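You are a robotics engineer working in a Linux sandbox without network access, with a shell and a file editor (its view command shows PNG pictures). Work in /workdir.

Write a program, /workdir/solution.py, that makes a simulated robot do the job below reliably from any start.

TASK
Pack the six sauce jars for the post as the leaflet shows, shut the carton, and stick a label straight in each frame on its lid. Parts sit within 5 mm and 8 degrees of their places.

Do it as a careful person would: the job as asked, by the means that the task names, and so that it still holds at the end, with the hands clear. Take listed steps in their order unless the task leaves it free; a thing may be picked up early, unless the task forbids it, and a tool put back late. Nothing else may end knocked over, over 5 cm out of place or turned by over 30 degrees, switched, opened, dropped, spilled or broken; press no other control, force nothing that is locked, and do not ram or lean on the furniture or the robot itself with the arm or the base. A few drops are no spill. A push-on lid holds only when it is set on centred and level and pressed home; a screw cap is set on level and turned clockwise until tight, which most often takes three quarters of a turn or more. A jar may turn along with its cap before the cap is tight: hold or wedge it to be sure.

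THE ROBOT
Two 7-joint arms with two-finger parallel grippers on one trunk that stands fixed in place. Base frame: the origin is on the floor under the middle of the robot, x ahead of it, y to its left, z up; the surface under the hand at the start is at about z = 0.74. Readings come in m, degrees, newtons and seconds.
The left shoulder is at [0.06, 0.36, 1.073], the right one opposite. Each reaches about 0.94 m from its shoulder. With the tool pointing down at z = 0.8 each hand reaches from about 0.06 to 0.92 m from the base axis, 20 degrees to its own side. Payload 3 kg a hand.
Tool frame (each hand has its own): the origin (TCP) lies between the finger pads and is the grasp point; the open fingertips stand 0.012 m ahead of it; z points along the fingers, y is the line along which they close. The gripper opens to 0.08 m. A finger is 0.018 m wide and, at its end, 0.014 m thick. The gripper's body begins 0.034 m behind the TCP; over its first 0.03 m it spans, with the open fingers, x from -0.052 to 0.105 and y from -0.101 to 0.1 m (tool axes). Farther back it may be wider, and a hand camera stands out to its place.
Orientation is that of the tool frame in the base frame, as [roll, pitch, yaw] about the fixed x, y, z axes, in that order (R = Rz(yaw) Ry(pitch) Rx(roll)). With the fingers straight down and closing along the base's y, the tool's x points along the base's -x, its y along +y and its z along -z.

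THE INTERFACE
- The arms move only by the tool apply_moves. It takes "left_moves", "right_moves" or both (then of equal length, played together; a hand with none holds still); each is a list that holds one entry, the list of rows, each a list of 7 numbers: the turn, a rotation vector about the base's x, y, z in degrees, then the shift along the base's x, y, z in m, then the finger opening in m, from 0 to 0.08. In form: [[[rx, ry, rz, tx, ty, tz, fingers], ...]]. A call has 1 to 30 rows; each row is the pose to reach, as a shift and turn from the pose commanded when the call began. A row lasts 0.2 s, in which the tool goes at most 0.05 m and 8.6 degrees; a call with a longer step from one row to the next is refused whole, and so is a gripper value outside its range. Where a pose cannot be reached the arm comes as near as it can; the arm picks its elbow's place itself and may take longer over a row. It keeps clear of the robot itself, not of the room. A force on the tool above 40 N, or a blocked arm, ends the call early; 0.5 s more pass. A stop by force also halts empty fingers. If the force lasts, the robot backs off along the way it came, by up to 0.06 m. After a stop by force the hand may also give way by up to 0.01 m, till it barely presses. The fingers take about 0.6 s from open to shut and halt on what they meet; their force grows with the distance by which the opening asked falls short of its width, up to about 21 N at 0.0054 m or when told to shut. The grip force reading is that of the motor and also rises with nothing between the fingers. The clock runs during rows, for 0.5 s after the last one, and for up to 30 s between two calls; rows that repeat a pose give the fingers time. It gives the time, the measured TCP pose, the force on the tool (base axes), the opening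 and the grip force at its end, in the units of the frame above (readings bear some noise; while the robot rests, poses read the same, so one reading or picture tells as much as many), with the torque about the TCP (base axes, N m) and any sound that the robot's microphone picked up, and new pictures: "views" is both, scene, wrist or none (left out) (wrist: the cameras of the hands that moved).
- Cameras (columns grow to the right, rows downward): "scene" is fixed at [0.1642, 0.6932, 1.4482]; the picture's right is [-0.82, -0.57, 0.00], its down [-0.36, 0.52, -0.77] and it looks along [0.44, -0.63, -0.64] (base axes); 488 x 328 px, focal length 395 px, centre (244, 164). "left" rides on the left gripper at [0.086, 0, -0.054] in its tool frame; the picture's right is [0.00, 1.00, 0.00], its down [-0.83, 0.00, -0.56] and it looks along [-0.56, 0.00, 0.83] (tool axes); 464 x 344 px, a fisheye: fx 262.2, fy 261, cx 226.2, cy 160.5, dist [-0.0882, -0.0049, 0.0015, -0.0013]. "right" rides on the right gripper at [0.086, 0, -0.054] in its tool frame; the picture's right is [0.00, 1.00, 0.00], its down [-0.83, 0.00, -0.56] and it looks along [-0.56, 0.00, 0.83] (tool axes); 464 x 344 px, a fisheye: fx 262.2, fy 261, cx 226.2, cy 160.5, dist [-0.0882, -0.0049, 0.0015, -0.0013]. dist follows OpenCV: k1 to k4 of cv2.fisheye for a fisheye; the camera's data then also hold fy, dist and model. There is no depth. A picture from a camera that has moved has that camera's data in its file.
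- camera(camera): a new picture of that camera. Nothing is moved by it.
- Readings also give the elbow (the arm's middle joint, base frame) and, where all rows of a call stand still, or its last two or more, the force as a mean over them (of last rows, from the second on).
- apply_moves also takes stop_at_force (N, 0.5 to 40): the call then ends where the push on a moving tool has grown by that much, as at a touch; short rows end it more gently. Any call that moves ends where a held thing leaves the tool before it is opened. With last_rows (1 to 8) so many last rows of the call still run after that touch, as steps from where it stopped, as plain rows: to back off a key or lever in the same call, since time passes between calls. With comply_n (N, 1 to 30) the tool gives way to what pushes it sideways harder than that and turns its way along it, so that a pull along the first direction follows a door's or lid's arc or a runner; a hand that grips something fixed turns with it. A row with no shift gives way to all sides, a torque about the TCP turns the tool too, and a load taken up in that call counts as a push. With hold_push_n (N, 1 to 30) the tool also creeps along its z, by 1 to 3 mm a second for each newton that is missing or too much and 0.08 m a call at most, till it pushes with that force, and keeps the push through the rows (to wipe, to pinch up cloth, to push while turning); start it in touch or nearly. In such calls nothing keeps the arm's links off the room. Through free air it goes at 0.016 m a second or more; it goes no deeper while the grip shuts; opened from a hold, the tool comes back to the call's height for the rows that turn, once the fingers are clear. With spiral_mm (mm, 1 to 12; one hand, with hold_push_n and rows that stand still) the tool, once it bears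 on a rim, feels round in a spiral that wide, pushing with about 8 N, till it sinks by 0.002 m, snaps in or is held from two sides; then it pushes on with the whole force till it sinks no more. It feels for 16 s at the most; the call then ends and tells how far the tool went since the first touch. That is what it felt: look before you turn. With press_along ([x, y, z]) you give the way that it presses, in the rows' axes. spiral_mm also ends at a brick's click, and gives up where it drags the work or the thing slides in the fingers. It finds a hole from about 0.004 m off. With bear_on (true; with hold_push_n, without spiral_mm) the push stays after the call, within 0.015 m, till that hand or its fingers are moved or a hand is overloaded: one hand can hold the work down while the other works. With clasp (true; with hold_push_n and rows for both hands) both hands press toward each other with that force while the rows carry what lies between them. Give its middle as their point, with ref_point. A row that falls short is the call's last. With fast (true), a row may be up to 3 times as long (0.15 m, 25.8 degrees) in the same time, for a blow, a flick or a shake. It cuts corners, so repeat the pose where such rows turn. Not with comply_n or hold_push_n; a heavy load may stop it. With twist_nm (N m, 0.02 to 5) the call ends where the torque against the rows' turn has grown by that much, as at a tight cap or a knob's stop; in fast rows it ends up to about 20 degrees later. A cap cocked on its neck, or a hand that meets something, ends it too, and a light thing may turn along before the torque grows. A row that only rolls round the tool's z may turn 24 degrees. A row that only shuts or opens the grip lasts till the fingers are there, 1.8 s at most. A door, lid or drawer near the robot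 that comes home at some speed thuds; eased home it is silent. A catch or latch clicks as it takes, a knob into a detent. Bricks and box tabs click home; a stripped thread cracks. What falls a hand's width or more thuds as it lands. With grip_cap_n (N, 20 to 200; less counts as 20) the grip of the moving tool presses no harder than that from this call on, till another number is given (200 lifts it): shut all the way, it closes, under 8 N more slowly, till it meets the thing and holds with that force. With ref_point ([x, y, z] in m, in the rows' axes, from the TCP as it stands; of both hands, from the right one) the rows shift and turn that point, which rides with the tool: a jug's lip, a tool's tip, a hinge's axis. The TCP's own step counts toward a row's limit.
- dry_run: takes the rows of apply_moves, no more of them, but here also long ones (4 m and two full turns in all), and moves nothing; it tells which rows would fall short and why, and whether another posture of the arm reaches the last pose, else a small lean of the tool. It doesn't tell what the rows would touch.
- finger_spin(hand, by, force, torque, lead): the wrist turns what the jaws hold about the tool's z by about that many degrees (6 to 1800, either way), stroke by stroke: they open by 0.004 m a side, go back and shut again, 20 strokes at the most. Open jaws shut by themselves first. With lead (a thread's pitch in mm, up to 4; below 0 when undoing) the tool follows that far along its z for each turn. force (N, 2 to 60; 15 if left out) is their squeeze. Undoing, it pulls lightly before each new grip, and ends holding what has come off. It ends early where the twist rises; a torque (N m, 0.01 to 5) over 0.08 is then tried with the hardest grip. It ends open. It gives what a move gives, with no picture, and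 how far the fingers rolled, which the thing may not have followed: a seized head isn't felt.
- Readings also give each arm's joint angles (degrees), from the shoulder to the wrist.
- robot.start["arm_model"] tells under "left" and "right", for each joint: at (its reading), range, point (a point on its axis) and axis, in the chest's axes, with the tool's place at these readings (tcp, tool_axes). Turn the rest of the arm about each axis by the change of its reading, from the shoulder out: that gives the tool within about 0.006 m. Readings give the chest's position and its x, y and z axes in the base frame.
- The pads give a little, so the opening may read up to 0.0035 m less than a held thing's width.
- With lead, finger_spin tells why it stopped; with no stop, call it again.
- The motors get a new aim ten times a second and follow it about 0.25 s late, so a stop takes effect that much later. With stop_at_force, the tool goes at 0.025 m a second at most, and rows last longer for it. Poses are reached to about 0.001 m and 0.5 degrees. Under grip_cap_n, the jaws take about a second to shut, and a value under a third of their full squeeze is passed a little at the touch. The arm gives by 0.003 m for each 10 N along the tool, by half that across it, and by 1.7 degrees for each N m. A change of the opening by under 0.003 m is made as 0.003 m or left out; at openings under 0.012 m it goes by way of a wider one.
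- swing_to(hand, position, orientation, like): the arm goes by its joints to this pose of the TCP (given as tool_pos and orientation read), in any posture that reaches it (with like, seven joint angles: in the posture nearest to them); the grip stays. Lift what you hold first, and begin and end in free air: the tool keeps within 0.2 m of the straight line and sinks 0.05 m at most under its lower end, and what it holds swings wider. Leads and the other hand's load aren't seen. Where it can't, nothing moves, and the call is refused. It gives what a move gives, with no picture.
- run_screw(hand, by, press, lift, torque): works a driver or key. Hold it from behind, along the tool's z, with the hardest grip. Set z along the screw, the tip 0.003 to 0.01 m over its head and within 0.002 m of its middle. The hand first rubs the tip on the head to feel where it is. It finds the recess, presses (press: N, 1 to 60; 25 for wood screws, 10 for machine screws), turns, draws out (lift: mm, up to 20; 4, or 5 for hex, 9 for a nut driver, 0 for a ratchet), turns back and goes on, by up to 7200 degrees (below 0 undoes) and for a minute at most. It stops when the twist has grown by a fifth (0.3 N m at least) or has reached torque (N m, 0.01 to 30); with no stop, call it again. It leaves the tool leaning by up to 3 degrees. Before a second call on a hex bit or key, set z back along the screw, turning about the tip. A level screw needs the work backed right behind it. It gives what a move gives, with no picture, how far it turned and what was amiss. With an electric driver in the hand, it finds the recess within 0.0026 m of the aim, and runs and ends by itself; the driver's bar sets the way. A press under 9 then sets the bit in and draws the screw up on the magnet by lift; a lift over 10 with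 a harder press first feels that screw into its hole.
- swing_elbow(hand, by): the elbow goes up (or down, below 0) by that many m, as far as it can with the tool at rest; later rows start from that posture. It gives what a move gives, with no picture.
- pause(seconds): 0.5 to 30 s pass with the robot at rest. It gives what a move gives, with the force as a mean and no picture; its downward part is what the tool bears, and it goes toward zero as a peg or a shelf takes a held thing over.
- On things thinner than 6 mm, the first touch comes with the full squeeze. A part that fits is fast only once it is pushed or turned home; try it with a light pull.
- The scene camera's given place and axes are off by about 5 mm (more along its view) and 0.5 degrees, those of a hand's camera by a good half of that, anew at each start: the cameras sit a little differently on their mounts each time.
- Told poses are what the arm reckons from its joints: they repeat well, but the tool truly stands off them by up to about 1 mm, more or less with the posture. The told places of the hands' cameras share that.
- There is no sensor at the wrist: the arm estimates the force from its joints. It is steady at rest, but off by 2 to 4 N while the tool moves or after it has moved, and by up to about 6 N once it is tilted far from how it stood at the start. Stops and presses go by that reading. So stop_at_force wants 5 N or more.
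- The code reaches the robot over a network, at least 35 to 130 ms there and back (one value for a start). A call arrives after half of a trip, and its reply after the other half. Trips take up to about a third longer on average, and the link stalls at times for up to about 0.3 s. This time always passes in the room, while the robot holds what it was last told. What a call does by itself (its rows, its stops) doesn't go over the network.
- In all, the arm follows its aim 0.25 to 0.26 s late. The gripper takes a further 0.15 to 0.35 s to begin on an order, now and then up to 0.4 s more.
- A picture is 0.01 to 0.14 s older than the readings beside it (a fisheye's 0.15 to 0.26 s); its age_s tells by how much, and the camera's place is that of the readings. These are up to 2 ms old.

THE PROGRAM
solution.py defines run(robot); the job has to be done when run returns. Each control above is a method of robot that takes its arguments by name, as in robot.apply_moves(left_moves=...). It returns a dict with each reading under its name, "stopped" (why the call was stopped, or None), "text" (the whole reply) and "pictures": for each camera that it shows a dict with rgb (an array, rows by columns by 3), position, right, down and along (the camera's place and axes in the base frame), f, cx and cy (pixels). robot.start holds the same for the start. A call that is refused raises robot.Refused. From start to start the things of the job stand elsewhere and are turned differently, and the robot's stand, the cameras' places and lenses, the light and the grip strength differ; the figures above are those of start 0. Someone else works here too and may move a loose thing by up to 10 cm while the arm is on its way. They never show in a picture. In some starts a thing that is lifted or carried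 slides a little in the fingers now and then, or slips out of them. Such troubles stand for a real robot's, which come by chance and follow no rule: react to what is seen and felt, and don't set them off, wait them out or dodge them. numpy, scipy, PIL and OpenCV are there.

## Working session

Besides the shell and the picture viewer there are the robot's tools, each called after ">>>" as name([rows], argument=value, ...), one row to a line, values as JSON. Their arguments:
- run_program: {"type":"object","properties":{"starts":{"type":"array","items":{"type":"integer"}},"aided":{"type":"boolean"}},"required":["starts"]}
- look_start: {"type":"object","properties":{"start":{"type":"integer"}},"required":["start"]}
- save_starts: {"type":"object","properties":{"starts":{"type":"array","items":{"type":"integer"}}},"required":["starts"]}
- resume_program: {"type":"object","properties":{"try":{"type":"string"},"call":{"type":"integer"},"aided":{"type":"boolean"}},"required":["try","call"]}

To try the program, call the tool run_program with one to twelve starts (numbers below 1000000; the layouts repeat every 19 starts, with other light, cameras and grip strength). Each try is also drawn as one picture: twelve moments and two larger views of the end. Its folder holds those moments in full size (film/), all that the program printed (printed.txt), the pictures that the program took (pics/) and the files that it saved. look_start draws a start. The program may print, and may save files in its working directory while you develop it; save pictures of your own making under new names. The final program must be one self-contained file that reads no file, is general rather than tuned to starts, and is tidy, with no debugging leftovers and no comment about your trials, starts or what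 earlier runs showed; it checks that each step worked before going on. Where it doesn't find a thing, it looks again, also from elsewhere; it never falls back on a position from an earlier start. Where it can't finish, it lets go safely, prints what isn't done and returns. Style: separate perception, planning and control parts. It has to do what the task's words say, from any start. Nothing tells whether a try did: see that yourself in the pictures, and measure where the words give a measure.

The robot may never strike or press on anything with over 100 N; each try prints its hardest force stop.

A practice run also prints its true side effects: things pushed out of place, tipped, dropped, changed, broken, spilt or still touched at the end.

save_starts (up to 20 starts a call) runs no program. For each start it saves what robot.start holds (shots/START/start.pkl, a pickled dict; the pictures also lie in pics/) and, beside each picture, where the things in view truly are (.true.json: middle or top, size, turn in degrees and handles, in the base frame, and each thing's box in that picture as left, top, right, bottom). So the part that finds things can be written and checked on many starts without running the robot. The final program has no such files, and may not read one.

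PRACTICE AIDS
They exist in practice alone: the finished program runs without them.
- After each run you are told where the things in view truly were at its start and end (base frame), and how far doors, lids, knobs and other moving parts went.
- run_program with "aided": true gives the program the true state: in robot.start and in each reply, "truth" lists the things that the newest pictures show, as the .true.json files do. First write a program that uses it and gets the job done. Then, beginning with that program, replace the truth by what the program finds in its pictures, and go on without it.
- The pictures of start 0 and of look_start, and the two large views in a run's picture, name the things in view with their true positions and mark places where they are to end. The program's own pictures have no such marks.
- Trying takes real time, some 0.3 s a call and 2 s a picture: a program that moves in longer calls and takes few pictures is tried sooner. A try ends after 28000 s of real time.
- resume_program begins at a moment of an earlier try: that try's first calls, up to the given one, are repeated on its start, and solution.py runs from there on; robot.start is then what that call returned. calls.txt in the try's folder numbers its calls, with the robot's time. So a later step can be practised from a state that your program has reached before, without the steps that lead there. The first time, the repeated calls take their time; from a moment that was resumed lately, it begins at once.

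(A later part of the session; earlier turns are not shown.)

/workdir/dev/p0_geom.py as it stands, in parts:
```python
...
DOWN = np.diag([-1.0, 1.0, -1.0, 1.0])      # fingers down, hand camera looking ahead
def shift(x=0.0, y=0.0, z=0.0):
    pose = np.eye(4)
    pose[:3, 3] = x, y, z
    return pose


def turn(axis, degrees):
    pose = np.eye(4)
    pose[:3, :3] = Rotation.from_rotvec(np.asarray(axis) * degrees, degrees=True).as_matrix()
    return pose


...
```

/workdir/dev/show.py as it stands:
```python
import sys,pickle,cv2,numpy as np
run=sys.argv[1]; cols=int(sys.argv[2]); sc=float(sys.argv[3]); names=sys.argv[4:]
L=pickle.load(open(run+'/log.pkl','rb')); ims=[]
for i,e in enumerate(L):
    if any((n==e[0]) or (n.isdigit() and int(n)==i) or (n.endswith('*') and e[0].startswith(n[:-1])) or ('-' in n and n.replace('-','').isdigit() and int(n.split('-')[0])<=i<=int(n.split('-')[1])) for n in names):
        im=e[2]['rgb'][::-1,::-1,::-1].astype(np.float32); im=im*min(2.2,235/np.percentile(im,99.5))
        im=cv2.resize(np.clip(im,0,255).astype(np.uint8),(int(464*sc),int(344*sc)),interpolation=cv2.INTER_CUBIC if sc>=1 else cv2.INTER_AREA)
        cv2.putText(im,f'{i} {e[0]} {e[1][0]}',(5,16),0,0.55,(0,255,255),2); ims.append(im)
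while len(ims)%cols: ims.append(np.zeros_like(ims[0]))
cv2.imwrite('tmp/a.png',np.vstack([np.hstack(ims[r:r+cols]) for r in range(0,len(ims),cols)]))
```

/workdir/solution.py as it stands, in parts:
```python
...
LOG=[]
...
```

View /workdir/tmp/a.png

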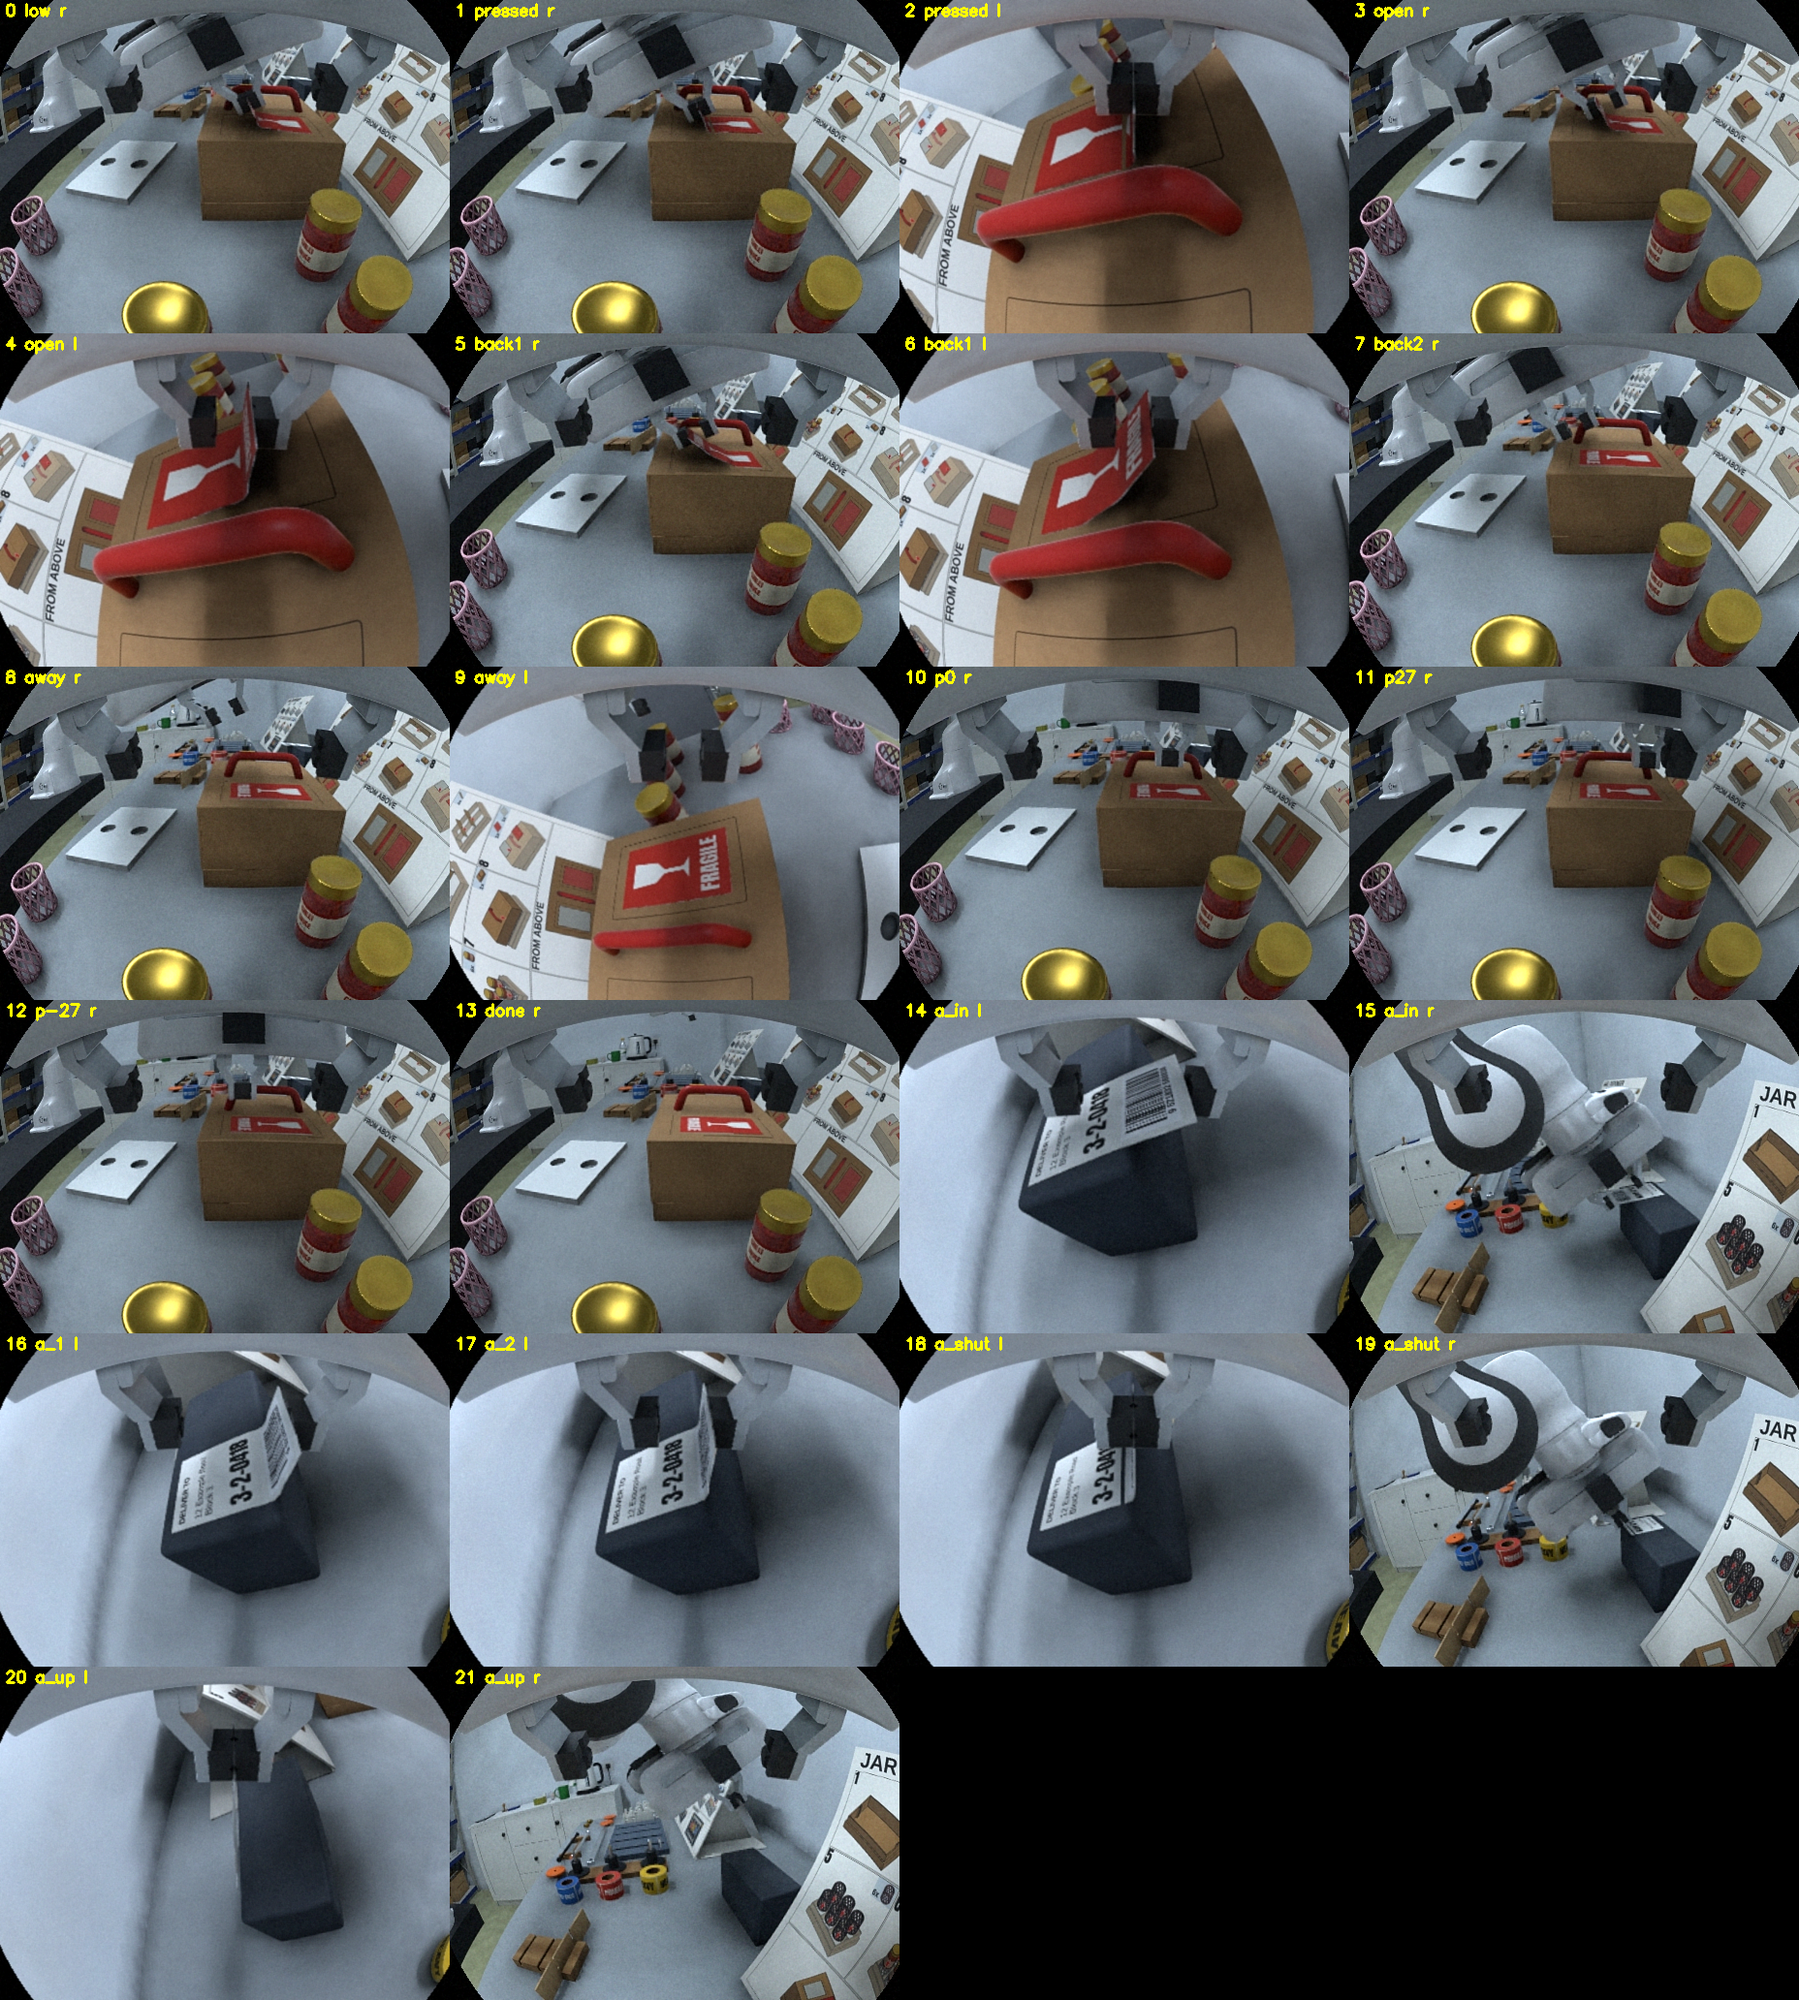

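```bash
cd /workdir; cat runs/*/printed.txt | grep -o "stop .*" | sed 's/[0-9]\+/N/g' | sort | uniq -c | sort -rn | cut -c1-520 | head -20; head -c 1500 runs/008_start0/calls.txt; python3 - <<'E'
import pickle,numpy as np
for s in range(19):
    st=pickle.load(open(f'shots/{s}/start.pkl','rb'))
    print(s,np.round(st['left_tool_pos'],2),np.round(st['left_orientation']),np.round(st['right_tool_pos'],2),np.round(st['right_orientation']),st['chest position'])
print(st.keys()); print(st['arm_model']['left'])
E
```

```text
    170 stop None ['stops so far: N, the hardest at N N']
     60 stop None t N.N
     21 stop None []
      4 stop stopped in row N (left hand): the force on the tool changed by as much as was asked; the commanded pose now lies on the row's line, as far along as the tool got ['stops so far: N, the hardest at N N', "stopped in row N (left hand): the force on the tool changed by as much as was asked; the commanded pose now lies on the row's line, as far along as the tool got"]
      3 stop stopped in row N (right hand): the held thing left the tool; the commanded pose is now the measured one ['stops so far: N, the hardest at N N', 'stopped in row N (right hand): the held thing left the tool; the commanded pose is now the measured one']
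      2 stop stopped in row N (left hand): the force on the tool changed by as much as was asked; the commanded pose now lies on the row's line, as far along as the tool got ["stopped in row N (left hand): the force on the tool changed by as much as was asked; the commanded pose now lies on the row's line, as far along as the tool got"]
      1 stop stopped in row N (left hand): the held thing left the tool; the commanded pose is now the measured one ['stopped in row N (left hand): the held thing left the tool; the commanded pose is now the measured one']
      1 stop stopped in row N (left hand): the force on the tool passed its limit at N N (the readings are from after the stop); the commanded pose is now the measured one ['stops so far: N, the hardest at N N', 'stopped in row N (left hand): the force on the tool passed its limit at N N (the readings are from after the stop); the commanded pose is now the measured one']
      1 stop None ['left hand out of reach, approached as far as the arm can: row N (row N: joint N at its end (N is at the shoulder); short by N.N m and N.N degrees)', 'stops so far: N, the hardest at N N']
1 1.9 s apply_moves
2 5.3 s apply_moves
3 6.3 s apply_moves
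4 7.2 s apply_moves
5 8.2 s apply_moves
6 8.3 s camera
7 10.5 s apply_moves
8 11.8 s apply_moves
9 13.3 s apply_moves
10 14.6 s apply_moves
11 14.6 s camera
12 16.4 s apply_moves
13 16.5 s camera
14 18.5 s apply_moves
15 19.5 s apply_moves
16 20.4 s apply_moves
17 21.4 s apply_moves
18 21.5 s camera
19 24.1 s apply_moves
20 27.5 s apply_moves
21 28.9 s apply_moves
22 30.4 s apply_moves
23 30.5 s camera
24 34.1 s apply_moves
25 35.1 s apply_moves
26 36.1 s apply_moves
27 37.0 s apply_moves
28 37.1 s camera
29 38.2 s apply_moves
30 39.2 s apply_moves
31 40.1 s apply_moves
32 41.1 s apply_moves
33 42.4 s apply_moves
34 42.5 s camera
35 43.6 s apply_moves
36 45.0 s apply_moves
37 45.0 s camera
38 48.2 s apply_moves
39 49.2 s apply_moves
40 50.2 s apply_moves
41 51.1 s apply_moves
42 51.2 s camera
43 53.8 s apply_moves
44 53.9 s camera
45 57.7 s apply_moves
46 57.7 s camera
47 59.1 s apply_moves
48 60.5 s apply_moves
49 60.6 s camera
50 64.3 s apply_moves
51 65.3 s apply_moves
52 66.3 s apply_moves
53 67.3 s apply_moves
54 67.3 s camera
55 69.1 s apply_moves
56 70.1 s apply_moves
57 71.1 s apply_moves
58 72.1 s apply_moves
59 73.4 s apply_moves
60 74.8 s apply_moves
61 76.2 s apply_moves
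62 76.3 s camera
63 80.2 s apply_moves
64 81.2 s apply_moves
65 82.2 s apply_moves
66 83.2 s apply_moves
67 83.2 s camera
68 86.0 s apply_moves
69 89.6 s apply_moves
70 89.7 s camera
71 90.9 s apply_moves
72 92.2 s apply_moves
73 92.3 s c0 [0.58 0.11 1.08] [-180.    0. -180.] [ 0.51 -0.34  0.99] [ 180.    0. -180.] [-0.0002, 0.0001, 1.0731]
1 [0.63 0.22 1.06] [ 180.    0. -180.] [ 0.56 -0.29  1.06] [180.   0. 180.] [-0.0001, 0.0001, 1.0731]
2 [0.62 0.24 1.  ] [-180.    0.  180.] [ 0.54 -0.22  1.06] [-180.    0.  180.] [0.0, -0.0, 1.0731]
3 [0.49 0.23 1.08] [ 180.    0. -180.] [ 0.63 -0.23  0.99] [-180.    0.  180.] [0.0001, -0.0, 1.0728]
4 [0.61 0.14 0.98] [180.   0. 180.] [ 0.47 -0.23  1.03] [-180.   -0. -180.] [0.0, -0.0, 1.0729]
5 [0.61 0.24 0.99] [ 180.    0. -180.] [ 0.61 -0.24  1.06] [-180.    0. -180.] [0.0001, -0.0001, 1.0731]
6 [0.62 0.03 1.03] [-180.    0. -180.] [ 0.52 -0.46  1.04] [ 180.   -0. -180.] [0.0001, 0.0001, 1.073]
7 [0.47 0.31 1.08] [180.  -0. 180.] [ 0.58 -0.15  1.02] [ 180.    0. -180.] [0.0, -0.0, 1.0729]
8 [0.55 0.23 1.06] [-180.    0. -180.] [ 0.53 -0.2   1.05] [-180.    0.  180.] [-0.0001, 0.0, 1.073]
9 [0.43 0.3  0.99] [-180.   -0. -180.] [ 0.54 -0.19  1.02] [180.   0. 180.] [0.0, -0.0002, 1.0729]
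10 [0.51 0.22 1.  ] [180.  -0. 180.] [ 0.49 -0.28  1.06] [-180.    0. -180.] [-0.0001, 0.0001, 1.073]
11 [0.65 0.12 0.98] [-180.    0.  180.] [ 0.47 -0.28  1.08] [180.   0. 180.] [-0.0001, -0.0, 1.073]
12 [0.65 0.14 1.07] [-180.    0.  180.] [ 0.51 -0.3   0.99] [-180.    0.  180.] [-0.0001, -0.0, 1.0731]
13 [0.54 0.18 1.06] [-180.    0.  180.] [ 0.49 -0.23  1.06] [180.   0. 180.] [0.0, -0.0, 1.073]
14 [0.41 0.06 1.09] [ 180.    0. -180.] [ 0.6  -0.34  1.03] [ 180.    0. -180.] [0.0, -0.0, 1.0731]
15 [0.5  0.21 1.01] [-180.    0.  180.] [ 0.64 -0.24  1.06] [-180.    0.  180.] [-0.0, 0.0003, 1.0729]
16 [0.52 0.2  1.01] [180.  -0. 180.] [ 0.51 -0.19  1.09] [ 180.    0. -180.] [0.0, -0.0, 1.0731]
17 [0.4  0.07 1.08] [-180.    0.  180.] [ 0.44 -0.31  1.01] [-180.    0.  180.] [-0.0, 0.0001, 1.0729]
18 [0.62 0.26 1.05] [-180.    0. -180.] [ 0.54 -0.27  1.  ] [-180.    0. -180.] [-0.0001, -0.0001, 1.0731]
dict_keys(['stopped', 'text', 't', 'left_tool_pos', 'left_orientation', 'left_wrist_force', 'left_wrist_torque', 'left_opening', 'left_gripper_force', 'left_joint angles', 'left_elbow', 'right_tool_pos', 'right_orientation', 'right_wrist_force', 'right_wrist_torque', 'right_opening', 'right_gripper_force', 'right_joint angles', 'right_elbow', 'chest position', 'chest axes', 'pictures', 'arm_model'])
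{'at': [4.71, 4.78, 5.2, 115.81, -0.45, 59.43, 10.18], 'range': [[-164.0, 164.0], [-99.0, 99.0], [-164.0, 164.0], [6.0, 174.0], [-164.0, 164.0], [-33.0, 179.0], [-209.0, 119.0]], 'point': [[0.06, 0.36, 0.0], [0.06, 0.36, 0.0], [0.0863, 0.3578, 0.3149], [0.1673, 0.3437, 0.308], [0.5341, 0.2787, 0.1838], [0.5341, 0.2787, 0.1838], [0.6207, 0.2632, 0.0768]], 'axis': [[0.0, 0.0, -1.0], [0.0821, 0.9966, 0.0], [-0.0831, 0.0068, -0.9965], [0.1718, 0.9851, -0.0076], [-0.8475, 0.1517, 0.5086], [0.1757, 0.9844, -0.0008], [0.0002, 0.0008, 1.0]], 'slides': [False, False, False, False, False, False, False], 'tcp': [0.6207, 0.2631, -0.0232], 'tool_axes': [[-1.0, -0.0011, 0.0002], [-0.0011, 1.0, -0.0008], [-0.0002, -0.0008, -1.0]]}
```

```bash
cd /workdir; cat > dev/e7.py <<'E'
import pickle
def tool_pose(place,yaw,lean=np.zeros(3)):
    T=turn(lean,1.0)@turn(Z,yaw)@DOWN; T[:3,3]=place; return T
def pose_of(r,side):
    T=shift(*r[side+'_tool_pos']); T[:3,:3]=Rotation.from_euler('xyz',r[side+'_orientation'],degrees=True).as_matrix(); return T
def run(robot):
    r=robot.start; LOG=[]
    for s in ('left','right'): LOG.append(('start',s,r['pictures'][s],pose_of(r,s),0.08))
    plan=[((0.40,0.27,1.04,15),(0.38,-0.18,1.04,15)),((0.68,0.34,1.05,10),(0.68,-0.24,1.05,10)),((0.60,0.08,1.05,15),(0.52,-0.36,1.04,15))]
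    for k,pair in enumerate(plan):
        kw={}
        for s,g in zip(('left','right'),pair):
            A=pose_of(r,s); B=tool_pose(g[:3],0,Y*g[3]); rv=Rotation.from_matrix(B[:3,:3]@A[:3,:3].T).as_rotvec(degrees=True); d=B[:3,3]-A[:3,3]
            kw[s+'_moves']=[[[*map(float,rv*min(i/9,1)),*map(float,d*min(i/9,1)),0.08] for i in range(1,13)]]
        r=robot.apply_moves(**kw,views='wrist')
        for l in r['text'].split('\n'):
            if 'reach' in l or 'stopped' in l: print(k,l[:150])
        for s in ('left','right'): LOG.append(('s%d'%k,s,r['pictures'][s],pose_of(r,s),0.08))
    pickle.dump(LOG,open('log.pkl','wb'))
E
cat dev/p0_geom.py dev/e7.py > solution.py
```

```text
(no output)
```

>>> run_program(starts=[1,8])

```text
start 1: the program ran to its end; ended at 9 s after 3 calls; force stops 0; side effects: none; picture: runs/009_start1/film.png
truly, at the start (base frame, m): jar carton middle [0.665, -0.011, 0.763], turned -1.0 degrees; foam pad middle [0.472, -0.018, 0.745], turned 100.0 degrees; long divider middle [0.555, 0.204, 0.764], turned -87.0 degrees; short divider middle [0.513, 0.202, 0.764], turned -87.0 degrees; short divider middle [0.471, 0.2, 0.764], turned -87.0 degrees; net sleeve middle [0.477, -0.163, 0.764], turned 79.0 degrees; sauce jar middle [0.648, -0.286, 0.775], turned -92.0 degrees; net sleeve middle [0.446, -0.24, 0.764], turned -178.0 degrees; sauce jar middle [0.752, -0.244, 0.775], turned 94.0 degrees; net sleeve middle [0.464, -0.327, 0.764], turned 129.0 degrees; sauce jar middle [0.656, -0.366, 0.775], turned -43.0 degrees; net sleeve middle [0.737, -0.135, 0.764], turned 167.0 degrees; sauce jar middle [0.651, -0.212, 0.775], turned 140.0 degrees; net sleeve middle [0.568, -0.251, 0.764], turned 180.0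 degrees; sauce jar middle [0.867, -0.311, 0.775], turned 71.0 degrees; net sleeve middle [0.548, -0.339, 0.764], turned 172.0 degrees
truly, at the end (base frame, m): jar carton middle [0.665, -0.011, 0.763], turned -1.0 degrees; foam pad middle [0.472, -0.018, 0.745], turned 100.0 degrees; long divider middle [0.555, 0.204, 0.764], turned -87.0 degrees; short divider middle [0.513, 0.202, 0.764], turned -87.0 degrees; short divider middle [0.471, 0.2, 0.764], turned -87.0 degrees; net sleeve middle [0.477, -0.163, 0.764], turned 79.0 degrees; sauce jar middle [0.648, -0.286, 0.775], turned -92.0 degrees; net sleeve middle [0.446, -0.24, 0.764], turned -178.0 degrees; sauce jar middle [0.752, -0.244, 0.775], turned 94.0 degrees; net sleeve middle [0.464, -0.327, 0.764], turned 129.0 degrees; sauce jar middle [0.656, -0.366, 0.775], turned -43.0 degrees; net sleeve middle [0.737, -0.135, 0.764], turned 167.0 degrees; sauce jar middle [0.651, -0.212, 0.775], turned 140.0 degrees; net sleeve middle [0.568, -0.251, 0.764], turned 180.0 degrees; sauce jar middle [0.867, -0.311, 0.775], turned 71.0 degrees; net sleeve middle [0.548, -0.339, 0.764], turned 172.0 degrees

start 8: the program ran to its end; ended at 9 s after 3 calls; force stops 0; side effects: none; picture: runs/009_start8/film.png
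truly, at the start (base frame, m): jar carton middle [0.735, 0.11, 0.763], turned -91.0 degrees; foam pad middle [0.565, 0.115, 0.745], turned -94.0 degrees; long divider middle [0.547, 0.371, 0.764], turned -70.0 degrees; short divider middle [0.508, 0.356, 0.764], turned -70.0 degrees; short divider middle [0.468, 0.341, 0.764], turned -70.0 degrees; net sleeve middle [0.52, -0.043, 0.764], turned -4.0 degrees; sauce jar middle [0.923, -0.201, 0.775], turned -33.0 degrees; net sleeve middle [0.462, -0.188, 0.764], turned 94.0 degrees; sauce jar middle [0.682, -0.136, 0.775], turned -108.0 degrees; net sleeve middle [0.43, -0.043, 0.764], turned 170.0 degrees; sauce jar middle [0.638, -0.213, 0.775], turned -154.0 degrees; net sleeve middle [0.625, -0.05, 0.764], turned -118.0 degrees; sauce jar middle [0.718, -0.048, 0.775], turned 82.0 degrees; net sleeve middle [0.551, -0.14, 0.764], turned 143.0 degrees; sauce jar middle [0.802, -0.101, 0.775], turned -134.0 degrees; net sleeve middle [0.543, -0.24, 0.764], turned 173.0 degrees
truly, at the end (base frame, m): jar carton middle [0.735, 0.11, 0.763], turned -91.0 degrees; foam pad middle [0.565, 0.115, 0.745], turned -94.0 degrees; long divider middle [0.547, 0.371, 0.764], turned -70.0 degrees; short divider middle [0.508, 0.356, 0.764], turned -70.0 degrees; short divider middle [0.468, 0.341, 0.764], turned -70.0 degrees; net sleeve middle [0.52, -0.043, 0.764], turned -4.0 degrees; sauce jar middle [0.923, -0.201, 0.775], turned -33.0 degrees; net sleeve middle [0.462, -0.188, 0.764], turned 94.0 degrees; sauce jar middle [0.682, -0.136, 0.775], turned -108.0 degrees; net sleeve middle [0.43, -0.043, 0.764], turned 170.0 degrees; sauce jar middle [0.638, -0.213, 0.775], turned -154.0 degrees; net sleeve middle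 [0.625, -0.05, 0.764], turned -118.0 degrees; sauce jar middle [0.718, -0.048, 0.775], turned 82.0 degrees; net sleeve middle [0.551, -0.14, 0.764], turned 143.0 degrees; sauce jar middle [0.802, -0.101, 0.775], turned -134.0 degrees; net sleeve middle [0.543, -0.24, 0.764], turned 173.0 degrees
```

```bash
cd /workdir; ls runs
```

```text
002_start4
003_start0
004_start0
005_start0
006_start0
007_start0
008_start0
009_start1
009_start8
```

```bash
cd /workdir; cat runs/009_start*/printed.txt; python3 dev/show.py runs/009_start1 3 1.1 2-7; cp tmp/a.png tmp/b.png; python3 dev/show.py runs/009_start8 3 1.1 2-7; python3 -c "
import cv2,numpy as np
cv2.imwrite('tmp/a.png',np.vstack([cv2.imread('tmp/b.png'),cv2.imread('tmp/a.png')]))"; ls -la --time-style=full-iso runs/009_start*/log.pkl
```

```text
-rw-r--r-- 1 agent agent 3836079 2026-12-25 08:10:26.085417227 +0000 runs/009_start1/log.pkl
-rw-r--r-- 1 agent agent 3836079 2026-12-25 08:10:25.696421509 +0000 runs/009_start8/log.pkl
```

View /workdir/tmp/a.png

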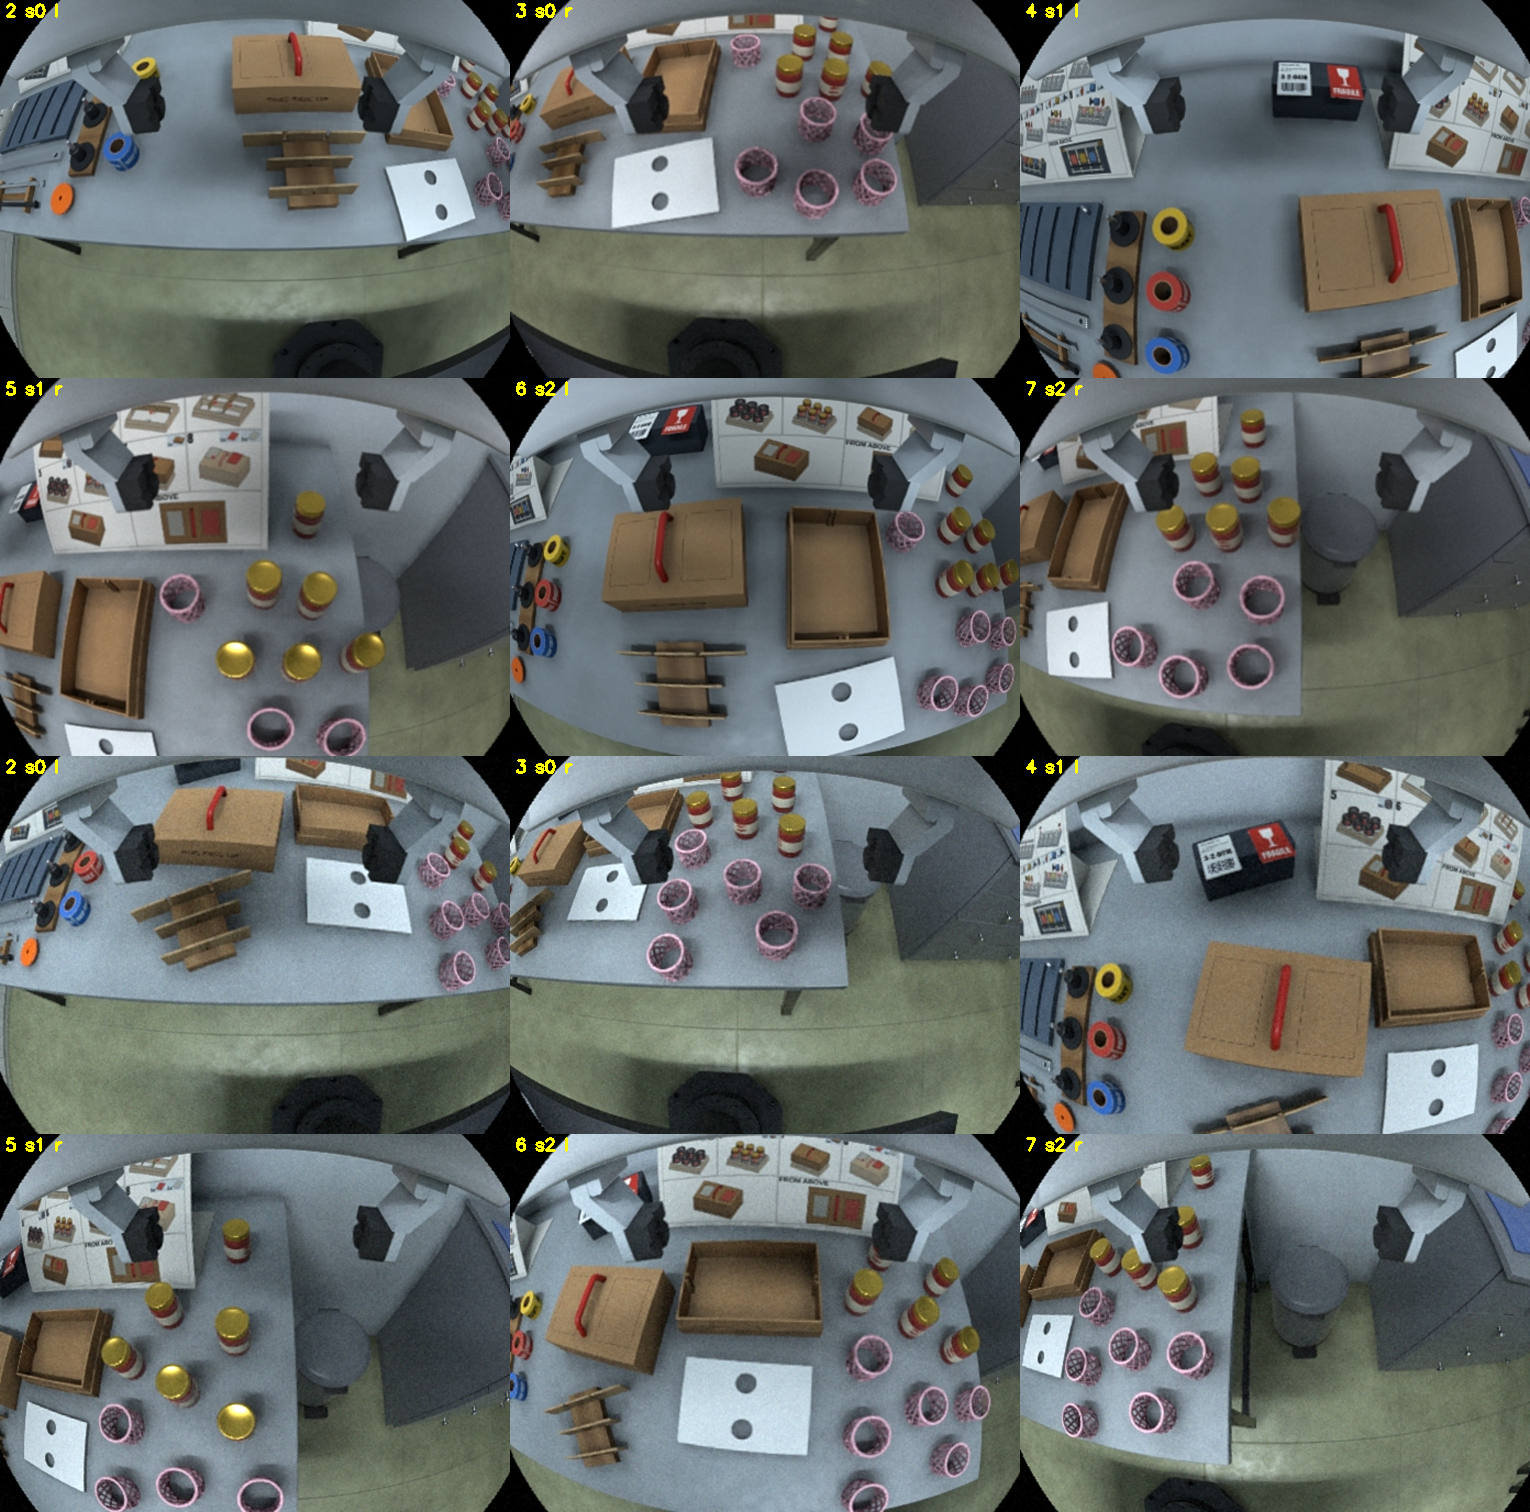

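```bash
cd /workdir; sed -i 's/plan=\[.*/plan=[((0.43,0.25,1.04,10),(0.41,-0.18,1.04,10)),((0.72,0.34,1.05,0),(0.72,-0.20,1.05,0)),((0.58,0.10,1.05,5),(0.56,-0.30,1.04,5))]/' dev/e7.py; cat dev/p0_geom.py dev/e7.py > solution.py
```

```text
(no output)
```

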